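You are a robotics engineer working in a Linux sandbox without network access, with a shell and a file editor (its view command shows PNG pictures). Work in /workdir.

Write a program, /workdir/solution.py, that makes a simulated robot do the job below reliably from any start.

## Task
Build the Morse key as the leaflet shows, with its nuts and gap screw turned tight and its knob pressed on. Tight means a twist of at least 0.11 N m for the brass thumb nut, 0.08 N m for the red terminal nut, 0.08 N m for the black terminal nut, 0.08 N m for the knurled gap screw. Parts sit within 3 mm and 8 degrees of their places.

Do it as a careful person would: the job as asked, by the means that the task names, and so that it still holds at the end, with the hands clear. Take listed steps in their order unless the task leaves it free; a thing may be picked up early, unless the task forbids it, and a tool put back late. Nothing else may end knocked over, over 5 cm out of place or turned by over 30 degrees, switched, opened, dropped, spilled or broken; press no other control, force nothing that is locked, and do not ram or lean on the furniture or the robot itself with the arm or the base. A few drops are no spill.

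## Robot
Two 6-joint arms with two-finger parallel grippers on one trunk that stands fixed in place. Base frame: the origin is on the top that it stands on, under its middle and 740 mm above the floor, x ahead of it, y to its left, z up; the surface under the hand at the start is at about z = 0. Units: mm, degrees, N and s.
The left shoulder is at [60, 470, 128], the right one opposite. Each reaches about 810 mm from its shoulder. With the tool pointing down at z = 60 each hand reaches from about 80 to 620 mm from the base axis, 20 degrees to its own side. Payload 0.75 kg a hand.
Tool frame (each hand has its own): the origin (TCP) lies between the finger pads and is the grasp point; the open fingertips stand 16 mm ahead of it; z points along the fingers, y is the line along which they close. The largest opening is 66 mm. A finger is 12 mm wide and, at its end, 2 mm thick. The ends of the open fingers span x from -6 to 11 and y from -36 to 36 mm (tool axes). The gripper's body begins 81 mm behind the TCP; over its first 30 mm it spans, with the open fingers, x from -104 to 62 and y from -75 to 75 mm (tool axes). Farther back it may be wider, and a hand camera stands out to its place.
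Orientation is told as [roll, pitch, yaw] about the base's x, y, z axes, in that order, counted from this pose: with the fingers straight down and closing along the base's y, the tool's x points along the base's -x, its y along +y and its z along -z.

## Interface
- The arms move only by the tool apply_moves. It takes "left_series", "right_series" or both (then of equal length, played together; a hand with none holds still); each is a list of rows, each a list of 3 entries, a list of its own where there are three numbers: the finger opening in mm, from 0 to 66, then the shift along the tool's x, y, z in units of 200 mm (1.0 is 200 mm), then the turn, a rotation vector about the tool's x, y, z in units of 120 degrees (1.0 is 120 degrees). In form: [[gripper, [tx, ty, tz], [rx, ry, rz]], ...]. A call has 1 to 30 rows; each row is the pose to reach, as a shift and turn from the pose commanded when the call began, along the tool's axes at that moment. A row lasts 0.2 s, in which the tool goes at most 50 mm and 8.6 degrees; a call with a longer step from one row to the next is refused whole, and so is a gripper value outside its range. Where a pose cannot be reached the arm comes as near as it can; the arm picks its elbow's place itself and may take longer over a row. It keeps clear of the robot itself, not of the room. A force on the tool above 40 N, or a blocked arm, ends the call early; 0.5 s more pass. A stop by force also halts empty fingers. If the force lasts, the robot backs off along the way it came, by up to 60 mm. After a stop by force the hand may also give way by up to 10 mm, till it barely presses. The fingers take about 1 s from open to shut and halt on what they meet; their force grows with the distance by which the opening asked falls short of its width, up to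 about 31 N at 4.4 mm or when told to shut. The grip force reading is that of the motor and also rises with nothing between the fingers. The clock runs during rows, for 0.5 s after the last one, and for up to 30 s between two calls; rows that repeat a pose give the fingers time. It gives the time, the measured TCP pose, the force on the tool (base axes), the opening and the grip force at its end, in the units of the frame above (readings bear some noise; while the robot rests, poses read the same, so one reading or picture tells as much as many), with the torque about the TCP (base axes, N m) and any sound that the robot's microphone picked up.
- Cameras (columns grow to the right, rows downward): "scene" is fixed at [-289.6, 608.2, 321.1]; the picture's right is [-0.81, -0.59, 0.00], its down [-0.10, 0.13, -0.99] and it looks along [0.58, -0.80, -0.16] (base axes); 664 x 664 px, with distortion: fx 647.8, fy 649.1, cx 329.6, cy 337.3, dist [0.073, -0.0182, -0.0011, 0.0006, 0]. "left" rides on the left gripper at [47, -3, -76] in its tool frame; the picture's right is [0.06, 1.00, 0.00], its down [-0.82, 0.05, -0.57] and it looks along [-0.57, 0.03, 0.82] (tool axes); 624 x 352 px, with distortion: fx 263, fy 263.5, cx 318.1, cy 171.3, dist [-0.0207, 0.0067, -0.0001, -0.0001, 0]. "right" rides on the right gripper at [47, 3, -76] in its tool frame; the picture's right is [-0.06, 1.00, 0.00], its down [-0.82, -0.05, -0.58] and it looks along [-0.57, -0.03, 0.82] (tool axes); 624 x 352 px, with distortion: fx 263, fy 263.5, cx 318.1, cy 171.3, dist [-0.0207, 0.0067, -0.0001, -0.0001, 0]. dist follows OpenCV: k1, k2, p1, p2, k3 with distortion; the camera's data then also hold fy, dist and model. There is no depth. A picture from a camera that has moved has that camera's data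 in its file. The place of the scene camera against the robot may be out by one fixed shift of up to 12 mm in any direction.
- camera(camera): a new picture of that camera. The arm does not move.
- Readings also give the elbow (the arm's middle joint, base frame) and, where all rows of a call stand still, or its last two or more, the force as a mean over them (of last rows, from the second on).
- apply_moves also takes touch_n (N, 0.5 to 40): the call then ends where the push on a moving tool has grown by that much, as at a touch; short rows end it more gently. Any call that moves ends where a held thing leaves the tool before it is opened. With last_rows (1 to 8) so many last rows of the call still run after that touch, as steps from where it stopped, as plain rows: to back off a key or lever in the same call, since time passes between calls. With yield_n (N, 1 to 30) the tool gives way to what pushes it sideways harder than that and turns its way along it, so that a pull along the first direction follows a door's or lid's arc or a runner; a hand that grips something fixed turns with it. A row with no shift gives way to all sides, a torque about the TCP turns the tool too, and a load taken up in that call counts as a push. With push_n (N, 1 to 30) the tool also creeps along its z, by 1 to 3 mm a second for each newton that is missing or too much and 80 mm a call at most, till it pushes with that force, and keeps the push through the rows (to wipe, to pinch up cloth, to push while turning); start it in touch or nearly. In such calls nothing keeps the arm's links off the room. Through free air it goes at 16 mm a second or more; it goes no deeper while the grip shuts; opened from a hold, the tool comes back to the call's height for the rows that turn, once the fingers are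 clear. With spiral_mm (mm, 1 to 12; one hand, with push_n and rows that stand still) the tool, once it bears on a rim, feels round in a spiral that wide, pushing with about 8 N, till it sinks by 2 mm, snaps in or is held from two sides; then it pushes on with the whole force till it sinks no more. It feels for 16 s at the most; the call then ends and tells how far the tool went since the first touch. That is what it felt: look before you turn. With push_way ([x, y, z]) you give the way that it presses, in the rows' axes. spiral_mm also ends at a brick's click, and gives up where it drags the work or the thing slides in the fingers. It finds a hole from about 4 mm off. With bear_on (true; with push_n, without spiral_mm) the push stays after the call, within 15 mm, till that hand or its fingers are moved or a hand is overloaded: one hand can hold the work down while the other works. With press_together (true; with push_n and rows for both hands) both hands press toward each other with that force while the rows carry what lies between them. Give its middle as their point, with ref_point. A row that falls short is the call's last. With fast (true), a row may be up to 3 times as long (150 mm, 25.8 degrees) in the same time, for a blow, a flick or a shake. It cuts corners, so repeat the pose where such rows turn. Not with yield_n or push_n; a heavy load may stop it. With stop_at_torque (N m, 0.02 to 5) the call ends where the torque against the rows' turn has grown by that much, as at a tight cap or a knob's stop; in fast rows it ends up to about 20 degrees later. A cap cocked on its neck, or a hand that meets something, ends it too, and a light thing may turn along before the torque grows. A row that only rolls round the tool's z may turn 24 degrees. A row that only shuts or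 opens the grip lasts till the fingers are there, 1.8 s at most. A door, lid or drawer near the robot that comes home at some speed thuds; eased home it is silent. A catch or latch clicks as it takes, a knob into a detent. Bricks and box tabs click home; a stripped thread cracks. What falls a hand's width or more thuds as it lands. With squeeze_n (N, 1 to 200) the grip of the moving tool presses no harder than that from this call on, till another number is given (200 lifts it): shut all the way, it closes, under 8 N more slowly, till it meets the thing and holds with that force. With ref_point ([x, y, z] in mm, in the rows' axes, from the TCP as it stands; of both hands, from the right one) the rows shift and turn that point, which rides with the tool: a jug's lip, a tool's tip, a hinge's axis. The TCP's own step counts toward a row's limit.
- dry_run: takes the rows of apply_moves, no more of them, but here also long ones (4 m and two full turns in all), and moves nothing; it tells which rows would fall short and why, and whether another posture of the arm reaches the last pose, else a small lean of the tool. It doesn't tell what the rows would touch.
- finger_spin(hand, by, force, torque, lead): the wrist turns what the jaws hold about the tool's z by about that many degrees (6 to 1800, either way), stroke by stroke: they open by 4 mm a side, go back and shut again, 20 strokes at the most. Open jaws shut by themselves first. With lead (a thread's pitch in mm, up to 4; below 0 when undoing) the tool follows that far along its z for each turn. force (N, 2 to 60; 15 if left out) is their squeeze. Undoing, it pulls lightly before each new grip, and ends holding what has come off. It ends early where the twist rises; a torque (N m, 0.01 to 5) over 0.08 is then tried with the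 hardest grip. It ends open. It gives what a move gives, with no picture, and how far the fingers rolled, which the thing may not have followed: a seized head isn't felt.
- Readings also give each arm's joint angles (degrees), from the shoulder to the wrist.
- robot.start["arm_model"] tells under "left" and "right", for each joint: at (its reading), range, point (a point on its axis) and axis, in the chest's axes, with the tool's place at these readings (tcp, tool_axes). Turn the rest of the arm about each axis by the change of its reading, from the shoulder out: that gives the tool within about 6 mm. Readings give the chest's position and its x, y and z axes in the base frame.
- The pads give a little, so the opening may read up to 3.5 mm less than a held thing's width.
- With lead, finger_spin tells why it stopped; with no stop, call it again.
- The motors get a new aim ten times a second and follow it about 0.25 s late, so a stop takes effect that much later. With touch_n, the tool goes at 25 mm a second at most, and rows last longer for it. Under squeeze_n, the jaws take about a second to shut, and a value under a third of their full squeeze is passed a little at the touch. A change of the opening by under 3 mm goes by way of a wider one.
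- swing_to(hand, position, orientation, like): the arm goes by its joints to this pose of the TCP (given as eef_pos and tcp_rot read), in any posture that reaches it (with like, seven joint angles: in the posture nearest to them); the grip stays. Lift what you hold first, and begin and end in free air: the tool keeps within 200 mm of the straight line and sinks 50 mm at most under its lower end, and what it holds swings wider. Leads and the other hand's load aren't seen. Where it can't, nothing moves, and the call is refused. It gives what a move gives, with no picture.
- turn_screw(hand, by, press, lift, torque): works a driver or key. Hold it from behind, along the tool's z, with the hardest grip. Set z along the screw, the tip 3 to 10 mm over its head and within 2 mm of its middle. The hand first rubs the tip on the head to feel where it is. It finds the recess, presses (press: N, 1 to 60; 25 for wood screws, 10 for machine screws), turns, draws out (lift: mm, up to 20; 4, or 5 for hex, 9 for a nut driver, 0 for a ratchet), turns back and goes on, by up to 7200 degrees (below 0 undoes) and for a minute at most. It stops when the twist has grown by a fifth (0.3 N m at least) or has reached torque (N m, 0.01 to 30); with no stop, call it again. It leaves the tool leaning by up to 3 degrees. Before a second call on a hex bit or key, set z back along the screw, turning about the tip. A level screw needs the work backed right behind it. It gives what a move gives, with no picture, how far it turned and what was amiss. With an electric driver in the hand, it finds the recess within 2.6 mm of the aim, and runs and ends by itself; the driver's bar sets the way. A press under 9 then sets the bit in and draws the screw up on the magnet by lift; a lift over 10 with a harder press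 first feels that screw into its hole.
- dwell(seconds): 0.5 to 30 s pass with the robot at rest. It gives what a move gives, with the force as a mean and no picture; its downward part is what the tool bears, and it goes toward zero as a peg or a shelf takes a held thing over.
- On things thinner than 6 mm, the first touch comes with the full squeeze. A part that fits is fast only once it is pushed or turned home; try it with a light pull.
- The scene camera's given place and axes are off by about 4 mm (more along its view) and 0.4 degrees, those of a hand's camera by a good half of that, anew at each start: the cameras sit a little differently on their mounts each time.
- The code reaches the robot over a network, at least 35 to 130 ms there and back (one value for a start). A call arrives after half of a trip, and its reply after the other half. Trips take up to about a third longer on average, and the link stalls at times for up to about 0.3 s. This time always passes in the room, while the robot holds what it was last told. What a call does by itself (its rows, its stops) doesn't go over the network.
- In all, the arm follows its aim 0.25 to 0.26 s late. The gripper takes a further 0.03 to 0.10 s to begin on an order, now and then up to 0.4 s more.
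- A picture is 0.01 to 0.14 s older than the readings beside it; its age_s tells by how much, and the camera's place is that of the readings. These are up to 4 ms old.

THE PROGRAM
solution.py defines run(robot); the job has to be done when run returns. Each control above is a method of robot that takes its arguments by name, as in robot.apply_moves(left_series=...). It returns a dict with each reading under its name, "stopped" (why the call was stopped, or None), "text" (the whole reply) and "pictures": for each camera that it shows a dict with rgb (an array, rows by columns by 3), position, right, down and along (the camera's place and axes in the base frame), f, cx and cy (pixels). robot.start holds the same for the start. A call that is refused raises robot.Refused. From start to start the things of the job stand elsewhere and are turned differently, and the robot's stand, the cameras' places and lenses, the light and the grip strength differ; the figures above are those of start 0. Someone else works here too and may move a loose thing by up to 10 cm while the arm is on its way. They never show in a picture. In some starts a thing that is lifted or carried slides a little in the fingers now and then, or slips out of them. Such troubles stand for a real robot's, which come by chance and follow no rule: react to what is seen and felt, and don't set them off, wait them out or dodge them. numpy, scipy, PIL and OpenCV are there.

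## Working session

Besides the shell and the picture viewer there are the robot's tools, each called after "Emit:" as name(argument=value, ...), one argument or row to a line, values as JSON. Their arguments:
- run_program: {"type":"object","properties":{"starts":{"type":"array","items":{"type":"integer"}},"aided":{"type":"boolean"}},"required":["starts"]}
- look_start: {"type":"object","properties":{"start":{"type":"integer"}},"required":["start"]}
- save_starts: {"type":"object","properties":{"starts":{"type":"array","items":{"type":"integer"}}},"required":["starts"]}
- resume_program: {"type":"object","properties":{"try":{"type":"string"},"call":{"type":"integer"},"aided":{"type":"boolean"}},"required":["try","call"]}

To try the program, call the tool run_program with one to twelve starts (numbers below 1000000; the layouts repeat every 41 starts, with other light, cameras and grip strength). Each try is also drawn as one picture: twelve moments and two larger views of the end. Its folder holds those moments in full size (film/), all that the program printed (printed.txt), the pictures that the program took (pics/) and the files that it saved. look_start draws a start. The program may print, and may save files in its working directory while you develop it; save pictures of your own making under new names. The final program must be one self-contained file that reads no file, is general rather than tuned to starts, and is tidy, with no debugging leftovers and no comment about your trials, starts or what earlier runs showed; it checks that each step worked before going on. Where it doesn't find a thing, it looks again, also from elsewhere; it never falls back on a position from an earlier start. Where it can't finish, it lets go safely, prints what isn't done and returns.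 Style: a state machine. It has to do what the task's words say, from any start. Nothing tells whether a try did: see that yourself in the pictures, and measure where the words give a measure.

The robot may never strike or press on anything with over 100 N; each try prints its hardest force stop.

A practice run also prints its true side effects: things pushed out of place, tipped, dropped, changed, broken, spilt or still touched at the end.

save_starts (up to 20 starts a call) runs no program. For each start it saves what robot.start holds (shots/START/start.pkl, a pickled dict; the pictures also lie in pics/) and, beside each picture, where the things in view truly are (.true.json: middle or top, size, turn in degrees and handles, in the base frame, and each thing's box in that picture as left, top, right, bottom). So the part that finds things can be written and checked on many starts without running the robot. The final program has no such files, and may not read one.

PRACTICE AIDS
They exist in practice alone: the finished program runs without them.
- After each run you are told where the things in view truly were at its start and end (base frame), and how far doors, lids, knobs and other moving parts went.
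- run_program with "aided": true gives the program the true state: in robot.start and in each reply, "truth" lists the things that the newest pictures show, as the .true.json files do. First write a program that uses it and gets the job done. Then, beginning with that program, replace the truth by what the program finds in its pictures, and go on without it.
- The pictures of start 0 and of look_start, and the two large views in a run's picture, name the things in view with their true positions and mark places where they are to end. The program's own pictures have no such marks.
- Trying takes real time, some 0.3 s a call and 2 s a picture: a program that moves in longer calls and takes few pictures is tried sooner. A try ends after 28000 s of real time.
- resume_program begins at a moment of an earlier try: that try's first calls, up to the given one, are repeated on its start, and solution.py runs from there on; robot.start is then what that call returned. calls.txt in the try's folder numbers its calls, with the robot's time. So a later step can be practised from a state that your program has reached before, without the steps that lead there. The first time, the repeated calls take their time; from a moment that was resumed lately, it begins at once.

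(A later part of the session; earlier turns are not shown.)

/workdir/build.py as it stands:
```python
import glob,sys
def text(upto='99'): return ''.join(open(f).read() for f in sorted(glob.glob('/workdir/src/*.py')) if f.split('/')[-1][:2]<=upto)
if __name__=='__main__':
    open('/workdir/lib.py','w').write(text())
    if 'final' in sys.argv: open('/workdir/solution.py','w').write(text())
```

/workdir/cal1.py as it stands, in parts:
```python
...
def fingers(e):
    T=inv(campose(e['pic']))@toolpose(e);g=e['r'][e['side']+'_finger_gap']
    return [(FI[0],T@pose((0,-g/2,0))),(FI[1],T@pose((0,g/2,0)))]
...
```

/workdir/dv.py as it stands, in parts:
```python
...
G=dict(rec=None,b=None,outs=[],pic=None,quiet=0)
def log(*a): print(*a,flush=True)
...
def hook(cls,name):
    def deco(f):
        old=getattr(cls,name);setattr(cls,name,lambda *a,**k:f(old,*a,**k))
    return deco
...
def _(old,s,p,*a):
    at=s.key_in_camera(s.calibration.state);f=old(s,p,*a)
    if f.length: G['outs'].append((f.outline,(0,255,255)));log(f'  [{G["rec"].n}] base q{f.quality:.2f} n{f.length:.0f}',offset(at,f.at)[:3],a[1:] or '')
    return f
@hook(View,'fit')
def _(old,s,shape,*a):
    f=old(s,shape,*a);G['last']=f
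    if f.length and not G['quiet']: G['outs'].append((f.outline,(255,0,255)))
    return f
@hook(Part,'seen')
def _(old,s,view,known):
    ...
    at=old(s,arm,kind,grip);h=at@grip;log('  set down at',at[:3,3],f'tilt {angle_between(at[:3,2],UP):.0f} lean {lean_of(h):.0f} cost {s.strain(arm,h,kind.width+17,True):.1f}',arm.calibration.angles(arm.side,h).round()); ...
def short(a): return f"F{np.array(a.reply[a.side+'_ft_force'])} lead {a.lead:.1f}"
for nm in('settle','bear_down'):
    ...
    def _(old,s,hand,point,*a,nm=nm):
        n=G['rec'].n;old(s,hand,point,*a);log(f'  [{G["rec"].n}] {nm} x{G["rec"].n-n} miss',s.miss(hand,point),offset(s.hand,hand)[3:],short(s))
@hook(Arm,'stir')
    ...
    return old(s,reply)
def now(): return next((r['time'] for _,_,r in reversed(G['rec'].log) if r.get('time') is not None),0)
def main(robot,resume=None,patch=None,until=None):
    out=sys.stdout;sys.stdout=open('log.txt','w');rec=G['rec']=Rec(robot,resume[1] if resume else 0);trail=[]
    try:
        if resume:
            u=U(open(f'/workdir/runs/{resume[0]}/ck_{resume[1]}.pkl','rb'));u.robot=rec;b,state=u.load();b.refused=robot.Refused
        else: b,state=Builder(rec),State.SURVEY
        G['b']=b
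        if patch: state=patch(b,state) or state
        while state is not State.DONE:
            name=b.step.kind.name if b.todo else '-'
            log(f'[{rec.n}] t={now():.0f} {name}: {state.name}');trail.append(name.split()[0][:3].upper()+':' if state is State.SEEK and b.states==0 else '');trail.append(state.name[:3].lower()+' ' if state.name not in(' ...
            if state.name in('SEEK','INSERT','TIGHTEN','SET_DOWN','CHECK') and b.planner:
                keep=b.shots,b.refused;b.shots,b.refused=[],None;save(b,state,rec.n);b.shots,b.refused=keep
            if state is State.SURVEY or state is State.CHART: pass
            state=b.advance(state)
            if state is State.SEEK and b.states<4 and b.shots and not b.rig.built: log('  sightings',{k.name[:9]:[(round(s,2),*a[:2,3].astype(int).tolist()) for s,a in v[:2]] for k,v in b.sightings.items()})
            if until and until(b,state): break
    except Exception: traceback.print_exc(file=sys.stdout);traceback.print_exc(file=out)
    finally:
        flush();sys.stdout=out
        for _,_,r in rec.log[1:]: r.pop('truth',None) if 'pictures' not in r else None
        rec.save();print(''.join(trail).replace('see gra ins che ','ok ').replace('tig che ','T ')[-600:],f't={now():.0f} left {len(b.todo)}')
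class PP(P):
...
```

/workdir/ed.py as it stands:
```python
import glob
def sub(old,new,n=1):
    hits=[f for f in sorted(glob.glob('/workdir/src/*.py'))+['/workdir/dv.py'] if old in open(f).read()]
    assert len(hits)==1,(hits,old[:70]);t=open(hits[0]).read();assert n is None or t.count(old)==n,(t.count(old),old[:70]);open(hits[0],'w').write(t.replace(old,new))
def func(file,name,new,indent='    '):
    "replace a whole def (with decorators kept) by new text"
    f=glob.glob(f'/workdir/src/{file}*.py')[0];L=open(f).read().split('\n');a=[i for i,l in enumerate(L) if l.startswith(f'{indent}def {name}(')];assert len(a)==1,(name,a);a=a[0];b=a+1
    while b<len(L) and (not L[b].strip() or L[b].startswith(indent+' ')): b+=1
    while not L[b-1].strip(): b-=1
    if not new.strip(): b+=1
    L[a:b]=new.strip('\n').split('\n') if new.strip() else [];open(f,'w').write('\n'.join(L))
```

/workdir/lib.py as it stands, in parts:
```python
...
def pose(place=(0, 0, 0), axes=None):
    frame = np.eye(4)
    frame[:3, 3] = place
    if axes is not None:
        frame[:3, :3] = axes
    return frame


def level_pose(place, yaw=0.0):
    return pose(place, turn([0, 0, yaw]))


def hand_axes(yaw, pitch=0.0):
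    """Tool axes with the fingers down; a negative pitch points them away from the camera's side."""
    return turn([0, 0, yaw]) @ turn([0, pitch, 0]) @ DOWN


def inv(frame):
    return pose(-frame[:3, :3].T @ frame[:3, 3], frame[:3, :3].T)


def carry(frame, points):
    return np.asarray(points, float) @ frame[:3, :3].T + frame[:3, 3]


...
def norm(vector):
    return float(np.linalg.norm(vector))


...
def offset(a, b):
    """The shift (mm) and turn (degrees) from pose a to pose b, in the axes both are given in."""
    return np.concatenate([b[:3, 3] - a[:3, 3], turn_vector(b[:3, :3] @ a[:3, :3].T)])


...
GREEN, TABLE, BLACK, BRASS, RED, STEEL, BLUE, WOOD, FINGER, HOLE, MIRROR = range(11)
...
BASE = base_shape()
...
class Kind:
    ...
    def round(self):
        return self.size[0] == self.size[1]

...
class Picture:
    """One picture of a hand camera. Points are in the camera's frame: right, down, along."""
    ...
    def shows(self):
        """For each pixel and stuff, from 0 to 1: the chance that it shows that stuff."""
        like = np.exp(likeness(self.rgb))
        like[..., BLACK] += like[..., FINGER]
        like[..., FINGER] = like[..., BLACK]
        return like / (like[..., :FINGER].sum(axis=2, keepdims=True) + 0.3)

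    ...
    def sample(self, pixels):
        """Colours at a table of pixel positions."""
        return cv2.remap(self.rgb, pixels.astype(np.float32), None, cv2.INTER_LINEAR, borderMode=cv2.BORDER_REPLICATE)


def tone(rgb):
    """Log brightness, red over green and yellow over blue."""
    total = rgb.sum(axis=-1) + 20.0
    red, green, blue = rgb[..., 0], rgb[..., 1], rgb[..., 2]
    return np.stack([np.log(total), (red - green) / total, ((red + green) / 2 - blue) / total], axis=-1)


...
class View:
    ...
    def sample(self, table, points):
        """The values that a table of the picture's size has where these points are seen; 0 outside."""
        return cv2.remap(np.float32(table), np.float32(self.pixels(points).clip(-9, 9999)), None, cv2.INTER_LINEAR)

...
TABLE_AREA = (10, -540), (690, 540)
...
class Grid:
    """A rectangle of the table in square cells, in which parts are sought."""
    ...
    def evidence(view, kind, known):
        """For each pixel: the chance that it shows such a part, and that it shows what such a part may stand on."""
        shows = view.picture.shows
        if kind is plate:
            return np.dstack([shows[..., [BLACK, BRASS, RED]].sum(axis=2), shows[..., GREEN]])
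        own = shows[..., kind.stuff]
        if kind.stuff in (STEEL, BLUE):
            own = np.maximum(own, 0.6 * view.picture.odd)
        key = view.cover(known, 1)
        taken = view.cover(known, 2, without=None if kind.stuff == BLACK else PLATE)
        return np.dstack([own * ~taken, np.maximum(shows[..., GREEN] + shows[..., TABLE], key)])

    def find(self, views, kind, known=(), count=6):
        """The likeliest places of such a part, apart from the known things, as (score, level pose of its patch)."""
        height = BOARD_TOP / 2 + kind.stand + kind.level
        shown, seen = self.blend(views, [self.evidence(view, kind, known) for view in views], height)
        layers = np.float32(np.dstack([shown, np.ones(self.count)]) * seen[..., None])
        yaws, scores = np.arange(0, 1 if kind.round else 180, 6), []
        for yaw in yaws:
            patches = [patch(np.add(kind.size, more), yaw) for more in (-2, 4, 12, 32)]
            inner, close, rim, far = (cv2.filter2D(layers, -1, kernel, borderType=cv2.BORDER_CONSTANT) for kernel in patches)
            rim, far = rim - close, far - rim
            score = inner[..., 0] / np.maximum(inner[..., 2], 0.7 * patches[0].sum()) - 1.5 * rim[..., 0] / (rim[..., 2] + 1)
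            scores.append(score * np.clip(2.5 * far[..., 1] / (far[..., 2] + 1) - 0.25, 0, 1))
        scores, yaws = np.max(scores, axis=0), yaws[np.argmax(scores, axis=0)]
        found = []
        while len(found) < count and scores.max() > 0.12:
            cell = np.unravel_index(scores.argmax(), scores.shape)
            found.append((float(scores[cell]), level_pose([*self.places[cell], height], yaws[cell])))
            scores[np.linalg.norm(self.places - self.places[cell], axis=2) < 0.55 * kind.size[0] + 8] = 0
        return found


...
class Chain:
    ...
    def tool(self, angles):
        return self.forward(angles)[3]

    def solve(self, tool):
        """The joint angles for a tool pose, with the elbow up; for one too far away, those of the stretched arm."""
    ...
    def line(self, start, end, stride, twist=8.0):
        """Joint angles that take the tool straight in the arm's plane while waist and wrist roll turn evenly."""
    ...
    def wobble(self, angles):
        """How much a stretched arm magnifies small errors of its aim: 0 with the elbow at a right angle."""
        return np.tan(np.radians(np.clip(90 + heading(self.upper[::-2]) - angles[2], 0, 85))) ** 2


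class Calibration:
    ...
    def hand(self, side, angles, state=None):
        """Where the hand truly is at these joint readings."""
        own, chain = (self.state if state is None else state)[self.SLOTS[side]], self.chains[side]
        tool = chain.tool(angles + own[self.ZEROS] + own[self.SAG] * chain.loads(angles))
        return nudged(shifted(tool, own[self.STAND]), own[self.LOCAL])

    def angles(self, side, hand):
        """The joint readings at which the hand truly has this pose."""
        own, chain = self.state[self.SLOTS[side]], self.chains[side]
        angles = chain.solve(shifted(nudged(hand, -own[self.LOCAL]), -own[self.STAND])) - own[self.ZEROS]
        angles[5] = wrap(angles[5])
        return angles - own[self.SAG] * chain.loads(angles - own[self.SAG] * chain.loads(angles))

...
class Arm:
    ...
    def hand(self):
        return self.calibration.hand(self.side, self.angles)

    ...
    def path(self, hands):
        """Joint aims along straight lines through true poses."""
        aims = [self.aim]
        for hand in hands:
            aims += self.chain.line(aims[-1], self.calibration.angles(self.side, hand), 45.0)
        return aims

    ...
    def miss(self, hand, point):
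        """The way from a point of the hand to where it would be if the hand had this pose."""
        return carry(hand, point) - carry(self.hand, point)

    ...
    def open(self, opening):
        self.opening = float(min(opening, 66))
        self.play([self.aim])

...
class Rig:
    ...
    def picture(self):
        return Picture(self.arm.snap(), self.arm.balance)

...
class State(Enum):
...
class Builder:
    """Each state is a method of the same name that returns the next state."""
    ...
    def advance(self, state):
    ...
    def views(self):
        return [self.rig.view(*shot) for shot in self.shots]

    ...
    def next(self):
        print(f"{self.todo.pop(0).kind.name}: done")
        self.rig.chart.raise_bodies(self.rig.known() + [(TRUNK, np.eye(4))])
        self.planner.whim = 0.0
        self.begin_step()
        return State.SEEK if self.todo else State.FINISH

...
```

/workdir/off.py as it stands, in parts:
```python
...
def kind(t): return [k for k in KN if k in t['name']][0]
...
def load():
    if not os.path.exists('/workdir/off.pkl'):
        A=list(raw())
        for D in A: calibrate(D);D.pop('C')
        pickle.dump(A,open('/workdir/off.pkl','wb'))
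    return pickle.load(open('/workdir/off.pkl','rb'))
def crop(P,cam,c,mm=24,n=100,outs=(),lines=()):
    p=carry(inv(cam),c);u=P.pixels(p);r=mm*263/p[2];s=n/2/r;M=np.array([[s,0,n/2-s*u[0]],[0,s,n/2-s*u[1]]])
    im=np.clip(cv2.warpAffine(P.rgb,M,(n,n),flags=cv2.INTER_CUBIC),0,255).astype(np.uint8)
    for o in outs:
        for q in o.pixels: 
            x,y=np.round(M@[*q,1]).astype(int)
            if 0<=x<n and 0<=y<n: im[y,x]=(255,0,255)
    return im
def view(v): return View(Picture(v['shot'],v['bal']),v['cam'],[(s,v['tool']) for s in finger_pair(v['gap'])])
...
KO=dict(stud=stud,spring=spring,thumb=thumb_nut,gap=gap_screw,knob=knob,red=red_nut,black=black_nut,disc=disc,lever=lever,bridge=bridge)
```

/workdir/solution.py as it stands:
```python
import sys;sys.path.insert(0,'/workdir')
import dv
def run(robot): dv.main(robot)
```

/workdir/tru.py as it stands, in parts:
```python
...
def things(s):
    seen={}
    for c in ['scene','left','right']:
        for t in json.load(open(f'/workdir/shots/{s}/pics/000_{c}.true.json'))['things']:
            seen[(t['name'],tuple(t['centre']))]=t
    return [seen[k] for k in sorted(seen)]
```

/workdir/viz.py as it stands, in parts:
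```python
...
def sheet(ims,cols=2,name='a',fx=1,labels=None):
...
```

```bash
cd /workdir; export OMP_NUM_THREADS=1 OPENBLAS_NUM_THREADS=1; cat tru.py | head -8; cat > rep.py <<'E'
"replay the first survey + calibration of logged runs; cached as compact views"
from off import *
import io,contextlib,tru
class Fake:
    class Refused(Exception): pass
    def __init__(s,L): s.L=L;s.start=L[0][2];s.i=0
    def nxt(s): return next(i for i in range(s.i+1,len(s.L)) if s.L[i][0]=='camera')
    def camera(s,**k): s.i=s.nxt();return s.L[s.i][2]
    def apply_moves(s,**k): r=dict(s.L[s.nxt()-1][2]);r['stopped']=None;r['text']='';return r
    swing_to=apply_moves
def survey(run):
    f=f'/workdir/runs/{run}/sv.pkl'
    if not os.path.exists(f):
        b=Builder(Fake(pickle.load(open(f'/workdir/runs/{run}/log.pkl','rb'))));s=State.SURVEY
        while s is not State.CHART: s=b.advance(s)
        shots=[r for n,k,r in b.rig.arm.robot.L[:40] if n=='camera'][:10]
        V=[dict(shot=r['pictures'][a.side],bal=a.balance,cam=v.camera,gap=g,tool=v.fingers[0][1]) for r,(a,p,q,g),v in zip(shots,b.shots,b.views())]
        pickle.dump((V,b.rig.key),open(f,'wb'))
    return pickle.load(open(f,'rb'))
def surveys(old=True):
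    if old:
        for D in load(): yield D['n'],[v for v in D['views'] if v['tag']=='survey'],level_pose((349,-60,9),-90)
    for f in sorted(glob.glob('/workdir/runs/0*/log.txt')):
        run=f.split('/')[-2]
        if int(run[:3])>=28 and open(f).readline().startswith('[0]'): yield (int(run.split('start')[1]),*survey(run))
def truths(n,key):
    "true centres, carried into the frame that the program uses"
    M=key@inv(level_pose((349,-60,9),-90))
    return [(KO[kind(t)],carry(M,t['centre'])) for t in tru.things(n%41) if any(k in t['name'] for k in KO) and 'morse' not in t['name']]
E
cat > t7.py <<'E'
from rep import *
import sys
ims=[];lab=[]
for n,V,key in surveys():
    V=[view(v) for v in V];c=[c for k,c in truths(n,key) if k is spring][0]
    F=Grid(*TABLE_AREA).find(V,spring,[(BASE,key)]);print(n,c.round(),[(round(s,2),'*' if norm((a[:3,3]-c)[:2])<15 else a[:2,3].astype(int).tolist()) for s,a in F[:4]])
    vs=sorted((v for v in V if v.sample(v.clear,c[None,None])[0,0]>.5),key=lambda v:norm(v.camera[:3,3]-c))[:1]
    for v in vs: ims.append(crop(v.picture,v.camera,c,30,110));lab.append(n)
viz.sheet(ims,7,labels=lab)
E
python3 t7.py | head -30
```

```text
import json
def things(s):
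    seen={}
    for c in ['scene','left','right']:
        for t in json.load(open(f'/workdir/shots/{s}/pics/000_{c}.true.json'))['things']:
            seen[(t['name'],tuple(t['centre']))]=t
    return [seen[k] for k in sorted(seen)]
0 [353.  84.  16.] [(0.54, '*'), (0.34, [224, -346]), (0.31, [320, -350]), (0.3, [284, 282])]
1 [268.  46.  16.] [(0.57, '*'), (0.47, [192, 4]), (0.33, [268, 142]), (0.32, [308, -350])]
3 [369. 161.  16.] [(0.59, '*'), (0.34, [218, 532]), (0.31, [422, 40]), (0.31, [474, -6])]
6 [263. -36.  16.] [(0.58, '*'), (0.32, [268, 140]), (0.3, [310, -154]), (0.29, [174, 378])]
13 [393. 190.  16.] [(0.54, '*'), (0.3, [268, 142]), (0.3, [218, -334]), (0.3, [310, -154])]
14 [507.  90.  16.] [(0.51, '*'), (0.38, [490, 184]), (0.31, [312, -154]), (0.29, [268, 140])]
18 [ 418. -134.   16.] [(0.5, '*'), (0.28, [268, 142]), (0.28, [218, -334]), (0.27, [474, -116])]
26 [338. 157.  16.] [(0.56, '*'), (0.37, [370, 104]), (0.32, [268, 142]), (0.3, [474, -6])]
36 [204. 226.   7.] [(0.38, [268, 140]), (0.37, '*'), (0.36, [278, -372]), (0.35, [294, 206])]
37 [198. 193.   7.] [(0.39, '*'), (0.35, [268, 142]), (0.34, [530, -352]), (0.33, [456, 188])]
38 [195.  -7.   7.] [(0.5, [114, -66]), (0.38, '*'), (0.29, [158, 514]), (0.29, [202, 300])]
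40 [ 270. -151.   16.] [(0.71, '*'), (0.49, [190, -284]), (0.43, [282, 168]), (0.32, [268, 140])]
15 [189. -36.   7.] [(0.35, [264, 142]), (0.35, '*'), (0.34, [262, -8]), (0.32, [156, -508])]
38 [197. -15.   7.] [(0.43, [114, -70]), (0.31, [152, 510]), (0.28, [202, 292]), (0.26, [220, 208])]
```

View /workdir/pics/a.png

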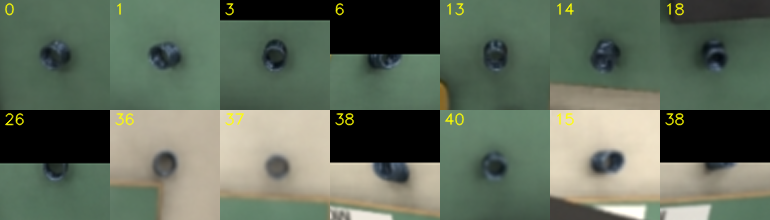

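```bash
cd /workdir; export OMP_NUM_THREADS=1 OPENBLAS_NUM_THREADS=1; cat > e.py <<'E'
from ed import *
func('30','odd','''
    def contrast(self):
        """For each pixel: how much redder and how much yellower it is than the colours around it."""
        around = cv2.medianBlur(np.uint8(self.rgb.clip(0, 255)), 41).astype(np.float32)
        return (tone(self.rgb) - tone(around))[..., 1:]

    @cached_property
    def odd(self):
        """For each pixel, from 0 to 1: how much a dull colour differs from the colours around it."""
        differs = np.linalg.norm(self.contrast, axis=2)
        return np.clip(differs / 0.018 - 0.3, 0, 1) * (1 - self.shows[..., [BRASS, RED, WOOD]].sum(axis=2))

    @cached_property
    def bluish(self):
        """For each pixel, from 0 to 1: how surely it lies on a bluish thing, or within a ring of it."""
        bluer = np.clip(-self.contrast[..., 1] / 0.03 - 0.4, 0, 1) * np.clip(1.0 - tone(self.rgb)[..., 2] / 0.03, 0, 1)
        return cv2.morphologyEx(bluer, cv2.MORPH_CLOSE, cv2.getStructuringElement(cv2.MORPH_ELLIPSE, (11, 11)))
''')
sub('''        if kind.stuff in (STEEL, BLUE):
            own = np.maximum(own, 0.6 * view.picture.odd)
''','''        if kind.stuff == STEEL:
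            own = np.maximum(own, 0.6 * view.picture.odd)
        if kind.stuff == BLUE:
            own = view.picture.bluish
''')
E
python3 e.py; python3 build.py; python3 t7.py | head -30
```

```text
0 [353.  84.  16.] [(0.63, '*'), (0.47, [422, 254]), (0.44, [216, 0]), (0.38, [410, 266])]
1 [268.  46.  16.] [(0.72, '*'), (0.61, [192, 4]), (0.58, [220, -130]), (0.54, [222, -12])]
3 [369. 161.  16.] [(0.76, '*'), (0.51, [412, 266]), (0.5, [312, -4]), (0.4, [200, -274])]
6 [263. -36.  16.] [(0.68, '*'), (0.58, [412, 266]), (0.4, [310, -4]), (0.38, [378, -372])]
13 [393. 190.  16.] [(0.68, '*'), (0.46, [412, 266]), (0.44, [312, -4]), (0.36, [424, 254])]
14 [507.  90.  16.] [(0.63, [196, -272]), (0.59, '*'), (0.46, [312, -4]), (0.46, [412, 266])]
18 [ 418. -134.   16.] [(0.69, '*'), (0.48, [412, 266]), (0.46, [312, -4]), (0.31, [310, 28])]
26 [338. 157.  16.] [(0.77, '*'), (0.52, [312, -6]), (0.46, [412, 266]), (0.34, [168, -340])]
36 [204. 226.   7.] [(0.81, '*'), (0.44, [412, 266]), (0.42, [422, 254]), (0.41, [312, -6])]
37 [198. 193.   7.] [(0.75, '*'), (0.64, [200, -230]), (0.54, [412, 266]), (0.39, [312, -4])]
38 [195.  -7.   7.] [(0.9, [114, -66]), (0.56, [196, -238]), (0.47, '*'), (0.39, [410, 266])]
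40 [ 270. -151.   16.] [(0.84, '*'), (0.44, [312, -6]), (0.42, [410, 266]), (0.42, [424, 254])]
15 [189. -36.   7.] [(0.5, [162, -82]), (0.47, '*'), (0.43, [304, -8]), (0.41, [350, -44])]
38 [197. -15.   7.] [(0.87, [112, -70]), (0.68, [198, -242]), (0.34, [392, 0]), (0.33, [314, -10])]
```

```bash
cd /workdir; export OMP_NUM_THREADS=1 OPENBLAS_NUM_THREADS=1; cat > t8.py <<'E'
from rep import *
S=[(n,[view(v) for v in V],key) for n,V,key in surveys()]
def variant(y0,w,k):
    def f(s):
        t=tone(s.rgb);b=np.clip(-s.contrast[...,1]/0.03-0.4,0,1)*np.clip((y0-t[...,2]-k*np.minimum(t[...,1],.05))/w,0,1)
        return cv2.morphologyEx(b,cv2.MORPH_CLOSE,cv2.getStructuringElement(cv2.MORPH_ELLIPSE,(11,11)))
    return property(f)
for a in((.012,.02,0),(.005,.015,0),(0,.015,0),(-.005,.02,.3),(-.015,.02,.5),(.005,.02,.3)):
    Picture.bluish=variant(*a);T=[];Fs=[]
    for n,V,key in S:
        c=[c for k,c in truths(n,key) if k is spring][0];F=Grid(*TABLE_AREA).find(V,spring,[(BASE,key)])
        T.append(max([s for s,a in F if norm((a[:3,3]-c)[:2])<15],default=0));Fs.append(max([s for s,a in F if norm((a[:3,3]-c)[:2])>15],default=0))
    print(a,'\n T',np.array(T),'\n F',np.array(Fs))
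E
python3 t8.py | head -30
```

```text
(0.012, 0.02, 0) 
 T [0.64 0.73 0.77 0.69 0.71 0.6  0.7  0.78 0.53 0.44 0.46 0.85 0.5  0.36] 
 F [0.47 0.54 0.51 0.58 0.46 0.46 0.48 0.46 0.44 0.64 0.88 0.42 0.38 0.83]
(0.005, 0.015, 0) 
 T [0.66 0.74 0.78 0.7  0.72 0.62 0.71 0.8  0.38 0.25 0.46 0.86 0.5  0.37] 
 F [0.47 0.51 0.51 0.58 0.46 0.46 0.48 0.46 0.44 0.58 0.86 0.42 0.38 0.79]
(0, 0.015, 0) 
 T [0.67 0.75 0.79 0.71 0.74 0.63 0.73 0.82 0.19 0.   0.47 0.87 0.51 0.38] 
 F [0.47 0.51 0.51 0.58 0.46 0.46 0.48 0.46 0.44 0.54 0.67 0.42 0.38 0.6 ]
(-0.005, 0.02, 0.3) 
 T [0.64 0.72 0.76 0.69 0.69 0.59 0.7  0.77 0.   0.   0.47 0.84 0.51 0.39] 
 F [0.46 0.51 0.51 0.58 0.46 0.47 0.48 0.46 0.44 0.54 0.39 0.42 0.37 0.25]
(-0.015, 0.02, 0.5) 
 T [0.63 0.72 0.76 0.68 0.69 0.59 0.69 0.77 0.   0.   0.47 0.84 0.51 0.4 ] 
 F [0.45 0.51 0.51 0.58 0.46 0.47 0.48 0.46 0.44 0.53 0.38 0.42 0.37 0.26]
(0.005, 0.02, 0.3) 
 T [0.63 0.72 0.75 0.68 0.68 0.58 0.69 0.77 0.34 0.23 0.46 0.84 0.5  0.37] 
 F [0.47 0.51 0.51 0.58 0.46 0.46 0.48 0.46 0.44 0.55 0.75 0.42 0.38 0.67]
```

```bash
cd /workdir; export OMP_NUM_THREADS=1 OPENBLAS_NUM_THREADS=1; cat > e.py <<'E'
from ed import *
sub("np.clip(1.0 - tone(self.rgb)[..., 2] / 0.03, 0, 1)","np.clip(0.8 - tone(self.rgb)[..., 2] / 0.025, 0, 1)")
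sub("def find(self, views, kind, known=(), count=6):","def find(self, views, kind, known=(), count=8):")
sub('''    if f.length: G['outs'].append((f.outline,(0,255,255)));log(f'  [{G["rec"].n}] base q{f.quality:.2f} n{f.length:.0f}',offset(at,f.at)[:3],a[1:] or '')
    return f
''','''    if f.length: G['outs'].append((f.outline,(0,255,255)))
    G.setdefault('bq',[]).append(f'q{f.quality:.2f} n{f.length:.0f} {offset(at,f.at)[:3]}');return f
@hook(Rig,'learn_key')
def _(old,s,*a):
    G['bq']=[];old(s,*a);log(f'  [{G["rec"].n}] base',G['bq'][0],('-> '+G['bq'][-1]) if f'q{s.key_quality or 0:.2f}'!=G['bq'][0][:5] and s.key_quality else '')
@hook(Arm,'push')
def _(old,s,f): old(s,f);log(f'  push {f} z {s.hand[2,3]:.1f}',short(s))
''')
sub('''def short(a): return f"F{np.array(a.reply[a.side+'_ft_force'])} lead {a.lead:.1f}"''','''def short(a): return f"F{np.array(a.reply[a.side+'_ft_force']).round().astype(int)} lead {a.lead:.1f}"''')
sub("s.miss(hand,point),offset(s.hand,hand)[3:],short(s))","s.miss(hand,point),short(s),f'{s.side[0]}{s.angles[2]:.0f}')")
sub('''def now():''','''@hook(Builder,'set_back')
def _(old,s,why):
    G.setdefault('sb',[]).append(f'{G["rec"].n}:{why[:46]}');old(s,why)
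def now():''')
sub('''print(''.join(trail).replace('see gra ins che ','ok ').replace('tig che ','T ')[-600:],f't={now():.0f} left {len(b.todo)}')''',
'''txt=''.join(trail).replace('see gra ins che ','ok ').replace('tig che ','T ')+f' t={now():.0f} cpu={time.process_time():.0f} left {len(b.todo)}'
        open('sum.txt','w').write(txt+'\\n  '+' | '.join(G.get('sb',[]))+'\\n');print(f'left {len(b.todo)}')''')
E
python3 e.py; python3 build.py; cat t6.py | cut -c1-260; cat solution.py
```

```text
"planner on all layouts"
from off import *
import tru,time,sys
from multiprocessing import Pool
A=load();D=A[0];KEY=level_pose((349,-60,9),-90)
class R: start=D['start'];Refused=Exception
rig=Rig(R);rig.calibration.place_key(KEY);V=[view(v) for v in D['views'] if v['tag']=='survey'];C=Chart(V)
def one(s):
    T=[t for t in tru.things(s) if any(k in t['name'] for k in KN) and 'morse' not in t['name']];rig.built={};out=f'{s}:'
    for st in STEPS:
        C.clutter[:]=0;c=[t for t in T if KO[kind(t)] is st.kind]
        if c:
            t=c[0];T.remove(t)
            for o in T+[dict(centre=[345,-212],size=[18,18])]: C.clutter[np.all(np.abs(C.places-o['centre'][:2])<np.array(o['size'][1::-1])/2,axis=2)]=1
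            C.raise_bodies(rig.known()+[(TRUNK,np.eye(4))]);PL=Planner(rig.arms,C);K=st.kind
            W=pose(axes=turn([0,0,t['yaw']+(90 if 0<t['tilt']<135 else 0)])@turn([0,t['tilt'],0]));W[:3,3]=t['centre']-W[:3,2]*np.ptp(K.shape.points[:,2])/2
            if not t['tilt']: W[2,3]=t['foot_top_z'][0]
            if K.round or s==0:
                t0=time.time();arm,g,op=PL.picking(Part(K,W,None),rig.seat(st),KEY)
                if arm is None: out+=f' {kind(t)}:NONE'
                else:
                    h=W@g;d=PL.worth_seating(arm,K,rig.seat(st),KEY,g);c1=PL.strain(arm,h,op,True);c2=PL.seating(arm,K,rig.seat(st),KEY,g)[0]
                    if not d: at=PL.setting_down(arm,K,g);c2=PL.strain(arm,at@g,K.width+17,True)
                    if not d or c1+c2>2.5 or s==0: out+=f" {kind(t)}{tuple(int(v) for v in t['centre'][:2])}".replace(', ',',')+f"{'t%d'%t['tilt'] if t['tilt'] else ''}:{arm.side[0]}{lean_of(h):.0f}{'n' if op<K.width+12 else ''}/{c1:.1f}"+(f">{c2:.1f}" if d el
        rig.built[st]=inv(KEY)@rig.seat(st)
    return out
for o in Pool(2).imap(one,eval(sys.argv[1])): print(o,flush=True)
import sys;sys.path.insert(0,'/workdir')
import dv
def run(robot): dv.main(robot)
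```

```bash
cd /workdir; export OMP_NUM_THREADS=1 OPENBLAS_NUM_THREADS=1; timeout 500 python3 t6.py '[0,2,10,11,15,16,22]' 2>&1 | cut -c1-520 | head; cat > a4.py <<'E'
from rep import *
D=load()[0]
class R: start=D['start'];Refused=Exception
rig=Rig(R);a=rig.arms[1];ch=a.chain
print([(q,round(ch.wobble(np.array([0,0,q,0,0,0.])),2)) for q in(22,30,40,50,70,101,130)])
s=ch.solve(pose((66,-259,140),hand_axes(30,20)));e=ch.solve(pose((400,-60,140),hand_axes(-60,-20)))
P=ch.line(s,e,45);print(len(P),s,e,P[-1],[ch.tool(p)[:3,3].round() for p in P[::4]]);print(len(ch.line(s,s,5)),ch.line(s,s,5)[0]-s)
E
python3 a4.py
```

```text
0: spring(353,84):r18/0.8>1.1[1s] stud(217,-4):r0/0.0>-0.3[1s] lever(484,-64):r6/0.7>0.5[0s] bridge(419,126):l12/0.2>1.4[0s] thumb(128,-58):r0/0.0>-0.1[1s] thumb(200,-172)t90:r36/1.5>down18,36/1.4[1s] gap(397,-237):r0/0.0>0.1[0s] disc(444,-239):r0/0.0>-0.3[0s] knob(518,-260):r0/0.1>-0.3[0s] black(267,-15):l6/0.1>-0.1[0s] red(549,-126)t89:r13/0.6>down90,12/0.2[1s]
2: stud(525,-52):r18/1.7>0.9
10: stud(348,194):l0/0.0>down0,0/0.0
11: spring(543,-32):r24n/3.1>1.9
15:
16:
22:
[(22, np.float64(27.65)), (30, np.float64(8.66)), (40, np.float64(3.32)), (50, np.float64(1.55)), (70, np.float64(0.37)), (101, np.float64(0.0)), (130, np.float64(0.0))]
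17 [ 75.11 -16.33 126.8   14.1   84.12  41.85] [ 56.9   48.27  33.19 -18.6  107.01 112.74] [ 56.9   48.27  33.19 -18.6  107.01 112.74] [array([  81., -243.,  140.]), array([ 149., -182.,  140.]), array([ 225., -131.,  140.]), array([309., -90., 140.]), array([400., -60., 140.])]
1 [ 0. -0. -0. -0.  0.  0.]
```

Emit:
run_program(
  starts=[41,42,43,44,51,52,54,57,59,63,67,78],
  aided=true,
)

```text
start 41: the program ran to its end; ended at 1582 s after 948 calls; force stops 0; side effects: none; picture: runs/029_start41/film.png
truly, at the start (base frame, mm): contact stud middle [217.0, -4.0, 16.0], turned -116.0 degrees; coil spring middle [353.0, 84.0, 16.0], turned -118.0 degrees; key lever middle [484.0, -64.0, 32.0], turned -90.0 degrees; bearing bridge middle [419.0, 126.0, 22.0], turned -90.0 degrees; finger disc middle [444.0, -239.0, 21.0], turned -90.0 degrees; brass thumb nut middle [200.0, -172.0, 9.0], turned 78.0 degrees; brass thumb nut middle [128.0, -58.0, 7.0], turned 174.0 degrees; knurled gap screw middle [397.0, -237.0, 25.0], turned -43.0 degrees; key knob middle [518.0, -260.0, 23.0], turned -104.0 degrees; red terminal nut middle [549.0, -126.0, 9.0], turned -91.0 degrees; black terminal nut middle [267.0, -15.0, 18.0], turned -167.0 degrees; key base middle [349.0, -60.0, 43.0], turned -90.0 degrees; green work board middle [374.0, -64.0, 14.0], turned -90.0 degrees; green t-shirt middle [328.0, -518.0, 42.0]; morse key leaflet middle [664.0, -70.0, 133.0], turned -89.0 degrees; orange t-shirt middle [278.0, 398.0, 51.0]
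truly, at the end (base frame, mm): key lever middle [349.0, -67.0, 58.0], turned -90.0 degrees; bearing bridge middle [348.0, -42.0, 60.0], turned 1.0 degrees; finger disc middle [349.0, -128.0, 57.0], turned 162.0 degrees; brass thumb nut middle [320.0, -42.0, 70.0], turned -106.0 degrees; brass thumb nut middle [376.0, -42.0, 70.0], turned 133.0 degrees; knurled gap screw middle [349.0, -6.0, 55.0], turned -116.0 degrees; key knob middle [348.0, -128.0, 73.0], turned 116.0 degrees; red terminal nut middle [316.0, 26.0, 46.0], turned -50.0 degrees; black terminal nut middle [380.0, 26.0, 46.0], turned 119.0 degrees; orange t-shirt middle [278.0, 398.0, 51.0]; green t-shirt middle [328.0, -518.0, 42.0]; folded blue t-shirt middle [583.0, 387.0, 29.0], turned -89.0 degrees; folded blue t-shirt middle [588.0, 393.0, 10.0], turned -91.0 degrees; key base middle [348.0, -58.0, 43.0], turned -89.0 degrees; green work board middle [374.0, -64.0, 14.0], turned -90.0 degrees
left 0

start 42: the simulator could not run this start; take another

start 43: the program ran to its end; ended at 1462 s after 926 calls; force stops 0; side effects: none; picture: runs/029_start43/film.png
truly, at the start (base frame, mm): contact stud middle [525.0, -52.0, 16.0], turned -177.0 degrees; coil spring middle [368.0, 182.0, 16.0], turned -97.0 degrees; key lever middle [484.0, -64.0, 32.0], turned -90.0 degrees; bearing bridge middle [419.0, 126.0, 22.0], turned -90.0 degrees; finger disc middle [444.0, -239.0, 21.0], turned -90.0 degrees; brass thumb nut middle [346.0, 128.0, 16.0], turned 100.0 degrees; brass thumb nut middle [216.0, 126.0, 16.0], turned -37.0 degrees; knurled gap screw middle [395.0, -246.0, 25.0], turned -108.0 degrees; red terminal nut middle [66.0, -259.0, 9.0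], turned -74.0 degrees; black terminal nut middle [486.0, -170.0, 18.0], turned -169.0 degrees; key base middle [349.0, -60.0, 43.0], turned -90.0 degrees; green work board middle [374.0, -64.0, 14.0], turned -90.0 degrees; green t-shirt middle [329.0, -518.0, 42.0]; morse key leaflet middle [658.0, -94.0, 133.0], turned -90.0 degrees; orange t-shirt middle [278.0, 398.0, 51.0]
truly, at the end (base frame, mm): coil spring middle [350.0, -83.0, 38.0], turned -67.0 degrees; key lever middle [349.0, -68.0, 58.0], turned -89.0 degrees; bearing bridge middle [350.0, -44.0, 60.0], turned 1.0 degrees; finger disc middle [351.0, -129.0, 57.0], turned 165.0 degrees; brass thumb nut middle [321.0, -44.0, 70.0], turned 103.0 degrees; brass thumb nut middle [377.0, -43.0, 70.0], turned -91.0 degrees; knurled gap screw middle [348.0, -7.0, 55.0], turned 163.0 degrees; key knob middle [351.0, -129.0, 73.0], turned -134.0 degrees; black terminal nut middle [381.0, 25.0, 46.0], turned -141.0 degrees; orange t-shirt middle [278.0, 398.0, 51.0]; green t-shirt middle [329.0, -518.0, 42.0]; folded blue t-shirt middle [582.0, 387.0, 29.0], turned -89.0 degrees; folded blue t-shirt middle [588.0, 394.0, 10.0], turned -91.0 degrees; key base middle [349.0, -59.0, 43.0], turned -90.0 degrees; green work board middle [374.0, -64.0, 14.0], turned -90.0 degrees; grey caddy middle [319.0, 688.0, 21.0], turned -90.0 degrees
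left 1

start 44: the simulator could not run this start; take another

start 51: the program ran to its end; ended at 726 s after 479 calls; force stops 0; side effects: none; picture: runs/029_start51/film.png
truly, at the start (base frame, mm): contact stud middle [348.0, 194.0, 16.0], turned -178.0 degrees; coil spring middle [416.0, -160.0, 16.0], turned -76.0 degrees; key lever middle [484.0, -64.0, 32.0], turned -90.0 degrees; bearing bridge middle [419.0, 126.0, 22.0], turned -90.0 degrees; finger disc middle [444.0, -239.0, 21.0], turned -90.0 degrees; brass thumb nut middle [262.0, 186.0, 16.0], turned -9.0 degrees; brass thumb nut middle [58.0, 75.0, 7.0], turned -34.0 degrees; knurled gap screw middle [179.0, -252.0, 16.0], turned -178.0 degrees; key knob middle [463.0, -310.0, 23.0], turned -75.0 degrees; red terminal nut middle [215.0, -200.0, 18.0], turned -122.0 degrees; black terminal nut middle [289.0, -334.0, 18.0], turned 32.0 degrees; key base middle [349.0, -60.0, 43.0], turned -90.0 degrees; green work board middle [374.0, -64.0, 14.0], turned -90.0 degrees; green t-shirt middle [328.0, -518.0, 42.0]; morse key leaflet middle [663.0, -93.0, 133.0], turned -92.0 degrees; orange t-shirt middle [278.0, 398.0, 51.0]
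truly, at the end (base frame, mm): contact stud middle [349.0, -116.0, 38.0], turned 138.0 degrees; coil spring middle [349.0, -84.0, 38.0], turned -101.0 degrees; key lever middle [349.0, -69.0, 58.0], turned -90.0 degrees; bearing bridge middle [349.0, -43.0, 60.0], turned 0.0 degrees; finger disc middle [444.0, -239.0, 21.0], turned -90.0 degrees; brass thumb nut middle [321.0, -44.0, 70.0], turned -19.0 degrees; brass thumb nut middle [58.0, 75.0, 7.0], turned -34.0 degrees; knurled gap screw middle [179.0, -252.0, 16.0], turned -178.0 degrees; key knob middle [463.0, -310.0, 23.0], turned -75.0 degrees; red terminal nut middle [215.0, -200.0, 18.0], turned -122.0 degrees; black terminal nut middle [289.0, -334.0, 18.0], turned 32.0 degrees; orange t-shirt middle [278.0, 398.0, 51.0]; green t-shirt middle [328.0, -518.0, 42.0]; folded blue t-shirt middle [583.0, 387.0, 29.0], turned -89.0 degrees; folded blue t-shirt middle [588.0, 393.0, 10.0], turned -91.0 degrees; key base middle [349.0, -60.0, 43.0], turned -90.0 degrees
left 6

start 52: the program ran to its end; ended at 678 s after 445 calls; force stops 0; side effects: none; picture: runs/029_start52/film.png
truly, at the start (base frame, mm): contact stud middle [235.0, -73.0, 16.0], turned 11.0 degrees; coil spring middle [543.0, -32.0, 7.0], turned 155.0 degrees; key lever middle [484.0, -64.0, 32.0], turned -90.0 degrees; bearing bridge middle [419.0, 126.0, 22.0], turned -90.0 degrees; finger disc middle [444.0, -239.0, 21.0], turned -90.0 degrees; brass thumb nut middle [171.0, -196.0, 7.0], turned -69.0 degrees; brass thumb nut middle [427.0, -13.0, 16.0], turned 63.0 degrees; knurled gap screw middle [269.0, 116.0, 25.0], turned 40.0 degrees; key knob middle [373.0, -229.0, 23.0], turned 17.0 degrees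; red terminal nut middle [137.0, 1.0, 9.0], turned -124.0 degrees; black terminal nut middle [240.0, -174.0, 18.0], turned 135.0 degrees; key base middle [349.0, -60.0, 43.0], turned -90.0 degrees; green work board middle [374.0, -64.0, 14.0], turned -90.0 degrees; green t-shirt middle [329.0, -518.0, 42.0]; morse key leaflet middle [666.0, -94.0, 133.0], turned -90.0 degrees; orange t-shirt middle [278.0, 398.0, 51.0]
truly, at the end (base frame, mm): contact stud middle [349.0, -115.0, 38.0], turned 115.0 degrees; coil spring middle [349.0, -84.0, 38.0], turned -172.0 degrees; key lever middle [349.0, -69.0, 58.0], turned -90.0 degrees; bearing bridge middle [349.0, -43.0, 60.0], turned 0.0 degrees; finger disc middle [444.0, -239.0, 21.0], turned -90.0 degrees; brass thumb nut middle [171.0, -196.0, 7.0], turned -69.0 degrees; brass thumb nut middle [321.0, -44.0, 70.0], turned 10.0 degrees; knurled gap screw middle [269.0, 116.0, 25.0], turned 40.0 degrees; key knob middle [373.0, -229.0, 23.0], turned 17.0 degrees; red terminal nut middle [137.0, 1.0, 9.0], turned -124.0 degrees; black terminal nut middle [240.0, -174.0, 18.0], turned 135.0 degrees; orange t-shirt middle [278.0, 398.0, 51.0]; green t-shirt middle [329.0, -518.0, 42.0]; folded blue t-shirt middle [582.0, 387.0, 29.0], turned -89.0 degrees; folded blue t-shirt middle [588.0, 394.0, 10.0], turned -91.0 degrees; key base middle [349.0, -60.0, 43.0], turned -90.0 degrees
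left 6

start 54: the simulator could not run this start; take another

start 57: the program ran to its end; ended at 1324 s after 841 calls; force stops 0; side effects: none; picture: runs/029_start57/film.png
truly, at the start (base frame, mm): contact stud middle [179.0, -206.0, 7.0], turned 60.0 degrees; coil spring middle [198.0, 159.0, 7.0], turned 85.0 degrees; key lever middle [484.0, -64.0, 32.0], turned -90.0 degrees; bearing bridge middle [419.0, 126.0, 22.0], turned -90.0 degrees; finger disc middle [444.0, -239.0, 21.0], turned -90.0 degrees; brass thumb nut middle [432.0, -85.0, 16.0], turned -80.0 degrees; brass thumb nut middle [247.0, -179.0, 16.0], turned -162.0 degrees; knurled gap screw middle [260.0, -126.0, 25.0], turned 53.0 degrees; key knob middle [352.0, -344.0, 23.0], turned 105.0 degrees; red terminal nut middle [256.0, -14.0, 18.0], turned 126.0 degrees; black terminal nut middle [59.0, -139.0, 9.0], turned 176.0 degrees; orange t-shirt middle [278.0, 398.0, 51.0]; folded blue t-shirt middle [582.0, 387.0, 29.0], turned -89.0 degrees; folded blue t-shirt middle [588.0, 394.0, 10.0], turned -91.0 degrees; grey caddy middle [319.0, 688.0, 21.0], turned -90.0 degrees; green t-shirt middle [329.0, -518.0, 42.0]
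truly, at the end (base frame, mm): coil spring middle [350.0, -84.0, 38.0], turned 39.0 degrees; key lever middle [350.0, -69.0, 58.0], turned -89.0 degrees; bearing bridge middle [350.0, -43.0, 60.0], turned 0.0 degrees; finger disc middle [352.0, -129.0, 57.0], turned 163.0 degrees; brass thumb nut middle [321.0, -44.0, 70.0], turned 31.0 degrees; brass thumb nut middle [377.0, -44.0, 70.0], turned 31.0 degrees; knurled gap screw middle [349.0, -8.0, 55.0], turned -34.0 degrees; key knob middle [352.0, -130.0, 73.0], turned -168.0 degrees; red terminal nut middle [256.0, -14.0, 18.0], turned 126.0 degrees; black terminal nut middle [59.0, -139.0, 9.0], turned 176.0 degrees; orange t-shirt middle [278.0, 398.0, 51.0]; green t-shirt middle [329.0, -518.0, 42.0]; folded blue t-shirt middle [582.0, 387.0, 29.0], turned -89.0 degrees; folded blue t-shirt middle [588.0, 394.0, 10.0], turned -91.0 degrees; key base middle [349.0, -60.0, 43.0], turned -90.0 degrees; green work board middle [374.0, -64.0, 14.0], turned -90.0 degrees
left 2

start 59: the simulator could not run this start; take another

start 63: the simulator could not run this start; take another

start 67: the program ran to its end; ended at 1132 s after 740 calls; force stops 0; side effects: none; picture: runs/029_start67/film.png
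truly, at the start (base frame, mm): contact stud middle [367.0, 106.0, 16.0], turned 77.0 degrees; coil spring middle [338.0, 157.0, 16.0], turned -164.0 degrees; key lever middle [484.0, -64.0, 32.0], turned -90.0 degrees; bearing bridge middle [419.0, 126.0, 22.0], turned -90.0 degrees; finger disc middle [444.0, -239.0, 21.0], turned -90.0 degrees; brass thumb nut middle [244.0, 183.0, 16.0], turned -139.0 degrees; brass thumb nut middle [171.0, 113.0, 7.0], turned -108.0 degrees; key knob middle [169.0, -333.0, 13.0], turned 1.0 degrees; red terminal nut middle [234.0, -9.0, 18.0], turned -148.0 degrees; black terminal nut middle [525.0, -251.0, 18.0], turned -158.0 degrees; key base middle [349.0, -60.0, 43.0], turned -90.0 degrees; green work board middle [374.0, -64.0, 14.0], turned -90.0 degrees; morse key leaflet middle [652.0, -31.0, 133.0], turned -90.0 degrees; orange t-shirt middle [278.0, 398.0, 51.0]; green t-shirt middle [329.0, -518.0, 42.0]; folded blue t-shirt middle [582.0, 387.0, 29.0], turned -89.0 degrees
truly, at the end (base frame, mm): contact stud middle [349.0, -114.0, 38.0], turned -163.0 degrees; coil spring middle [349.0, -82.0, 38.0], turned -155.0 degrees; key lever middle [348.0, -67.0, 58.0], turned -89.0 degrees; bearing bridge middle [348.0, -41.0, 60.0], turned 1.0 degrees; finger disc middle [444.0, -239.0, 21.0], turned -90.0 degrees; brass thumb nut middle [320.0, -42.0, 70.0], turned -139.0 degrees; brass thumb nut middle [465.0, -46.0, 18.0], turned 1.0 degrees; knurled gap screw middle [183.0, 20.0, 16.0], turned -43.0 degrees; key knob middle [169.0, -333.0, 13.0], turned 1.0 degrees; red terminal nut middle [234.0, -9.0, 18.0], turned -148.0 degrees; black terminal nut middle [525.0, -251.0, 18.0], turned -158.0 degrees;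 orange t-shirt middle [278.0, 398.0, 51.0]; green t-shirt middle [329.0, -518.0, 42.0]; folded blue t-shirt middle [582.0, 387.0, 29.0], turned -89.0 degrees; folded blue t-shirt middle [588.0, 394.0, 10.0], turned -91.0 degrees; key base middle [349.0, -58.0, 43.0], turned -89.0 degrees
left 6

start 78: the simulator could not run this start; take another
```

```bash
cd /workdir; free -g | head -2; df -h . | tail -1; ls -d runs/029*; for d in runs/029*; do echo "$d: $(cat $d/sum.txt 2>/dev/null | cut -c1-900)"; done; ls runs/029_start42 | head -5; du -sh runs/029_start41 runs
```

```text
               total        used        free      shared  buff/cache   available
Mem:               3           0           2           0           1           3
/dev/vda        252G  7.0G   75G   9% /
runs/029_start41
runs/029_start42
runs/029_start43
runs/029_start44
runs/029_start51
runs/029_start52
runs/029_start54
runs/029_start57
runs/029_start59
runs/029_start63
runs/029_start67
runs/029_start78
runs/029_start41: sur cal cha ok CON:ok LEV:see gra ins rec see sur cha ok BRI:ok BRA:see gra set ok T BRA:ok T GAP:ok T FIN:ok KNO:ok pre che BLA:ok T RED:see gra set see gra set ok T fin  t=1582 cpu=110 left 0
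  117:a move ended early (stopped in row 3 (right ha | 118:it has left the fingers
runs/029_start42: 
runs/029_start43: sur cal cha ok CON:see see see see gra see see see ok LEV:ok BRI:ok BRA:ok T BRA:ok T GAP:ok T FIN:ok KNO:see gra see ok pre che BLA:ok T RED:see sur cha see sur cha see sur cha see sur cha see sur cha see sur cha  t=1462 cpu=123 left 1
  65:not at the place where it was seen | 67:not at the place where it was seen | 69:not at the place where it was seen | 81:the fingers didn't close on it | 84:not at the place where it was seen | 601:it is gone | 604:not at the place where it was seen
runs/029_start44: 
runs/029_start51: sur cal cha see gra see see ok CON:see gra set ok LEV:ok BRI:ok BRA:ok T BRA:see sur cha see sur cha see sur cha see sur cha see sur cha see sur cha  t=726 cpu=106 left 6
  43:it is gone | 46:not at the place where it was seen | 48:not at the place where it was seen
runs/029_start52: sur cal cha ok CON:see ok LEV:ok BRI:ok BRA:ok T BRA:see sur cha see sur cha see sur cha see sur cha see sur cha see sur cha  t=678 cpu=101 left 6
  72:not at the place where it was seen
runs/029_start54: 
runs/029_start57: sur cal cha ok CON:ok LEV:ok BRI:ok BRA:ok T BRA:see gra rec see sur cha ok T GAP:ok T FIN:ok KNO:ok pre che BLA:see sur cha see see see sur cha see see see see sur cha see see sur cha see see see see sur cha see see see sur cha  t=1324 cpu=117 left 2
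  321:a move ended early (stopped in row 7 (right ha | 322:it has left the fingers | 680:not at the place where it was seen | 705:not at the place where it was seen | 707:not at the place where it was seen | 732:not at the place where it was seen | 734:not at the place where it was seen | 736:not at the place where it was seen | 761:not at the place where it was seen | 786:not at the place where it was seen | 788:not at the place where it was seen | 790:not at the place where it was seen | 815:not at the place where it was seen | 817:not at the place where it was seen
runs/029_start59: 
runs/029_start63: 
runs/029_start67: sur cal cha ok CON:see gra set ok LEV:ok BRI:ok BRA:ok T BRA:see gra ins ins che T T T T T T T T T T T T T T T T T T T T T T T T T T T T  t=1132 cpu=87 left 6
  373:it didn't go in | 406:it isn't between the fingers | 419:it isn't between the fingers | 430:it isn't between the fingers | 441:it isn't between the fingers | 451:it isn't between the fingers | 462:it isn't between the fingers | 474:it isn't between the fingers | 485:it isn't between the fingers | 496:it isn't between the fingers | 508:it isn't between the fingers | 519:it isn't between the fingers | 530:it isn't between the fingers | 543:it isn't between the fingers | 559:it isn't between the fingers | 572:it isn't between the fingers | 586:it isn't between the fingers | 596:it isn't between the fingers | 607:it isn't between the fingers | 621:it isn't between the fingers | 633:it isn't between the fingers | 645:it isn't between the fingers | 658:it isn't between the fingers | 671:it isn't between the fingers | 684:it isn't between the fingers | 697:it isn't between the fingers | 7
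runs/029_start78: 
ck_104.pkl
ck_107.pkl
ck_110.pkl
ck_112.pkl
ck_36.pkl
471M	runs/029_start41
4.7G	runs
```

```bash
cd /workdir; dmesg 2>/dev/null | grep -i -E "oom|killed" | tail -7 | cut -c1-200; for s in 42 44 54 59 63 78; do echo "$s: $(wc -l < runs/029_start$s/log.txt) $(tail -1 runs/029_start$s/log.txt | cut -c1-100) $(stat -c %y runs/029_start$s/log.txt | cut -c12-19)"; done; ls runs/029_start42 | grep -v -E '^(ck_|v0)'; du -sh runs/029_start41/{pics,log.pkl,ck_36.pkl,film}
```

```text
42: 87 [112] t=177 contact stud: SEEK 04:32:25
44: 119   [150] base q0.70 n484 [ 0.2 -0.4 -0. ]  04:32:28
54: 112 [125] t=195 contact stud: SURVEY 04:32:19
59: 95   [126] bear_down x3 miss [-0.1 -0.2  1.5] F[-2 -2  4] lead 3.7 r88 04:32:27
63: 88   [116] settle x3 miss [0.7 0.4 1.2] F[-4 -5  3] lead 0.9 r47 04:32:27
78: 90   [114] shut gap 11.8 04:32:32
log.txt
pics
printed.txt
solution.py
33M	runs/029_start41/pics
89M	runs/029_start41/log.pkl
6.4M	runs/029_start41/ck_36.pkl
2.0M	runs/029_start41/film
```

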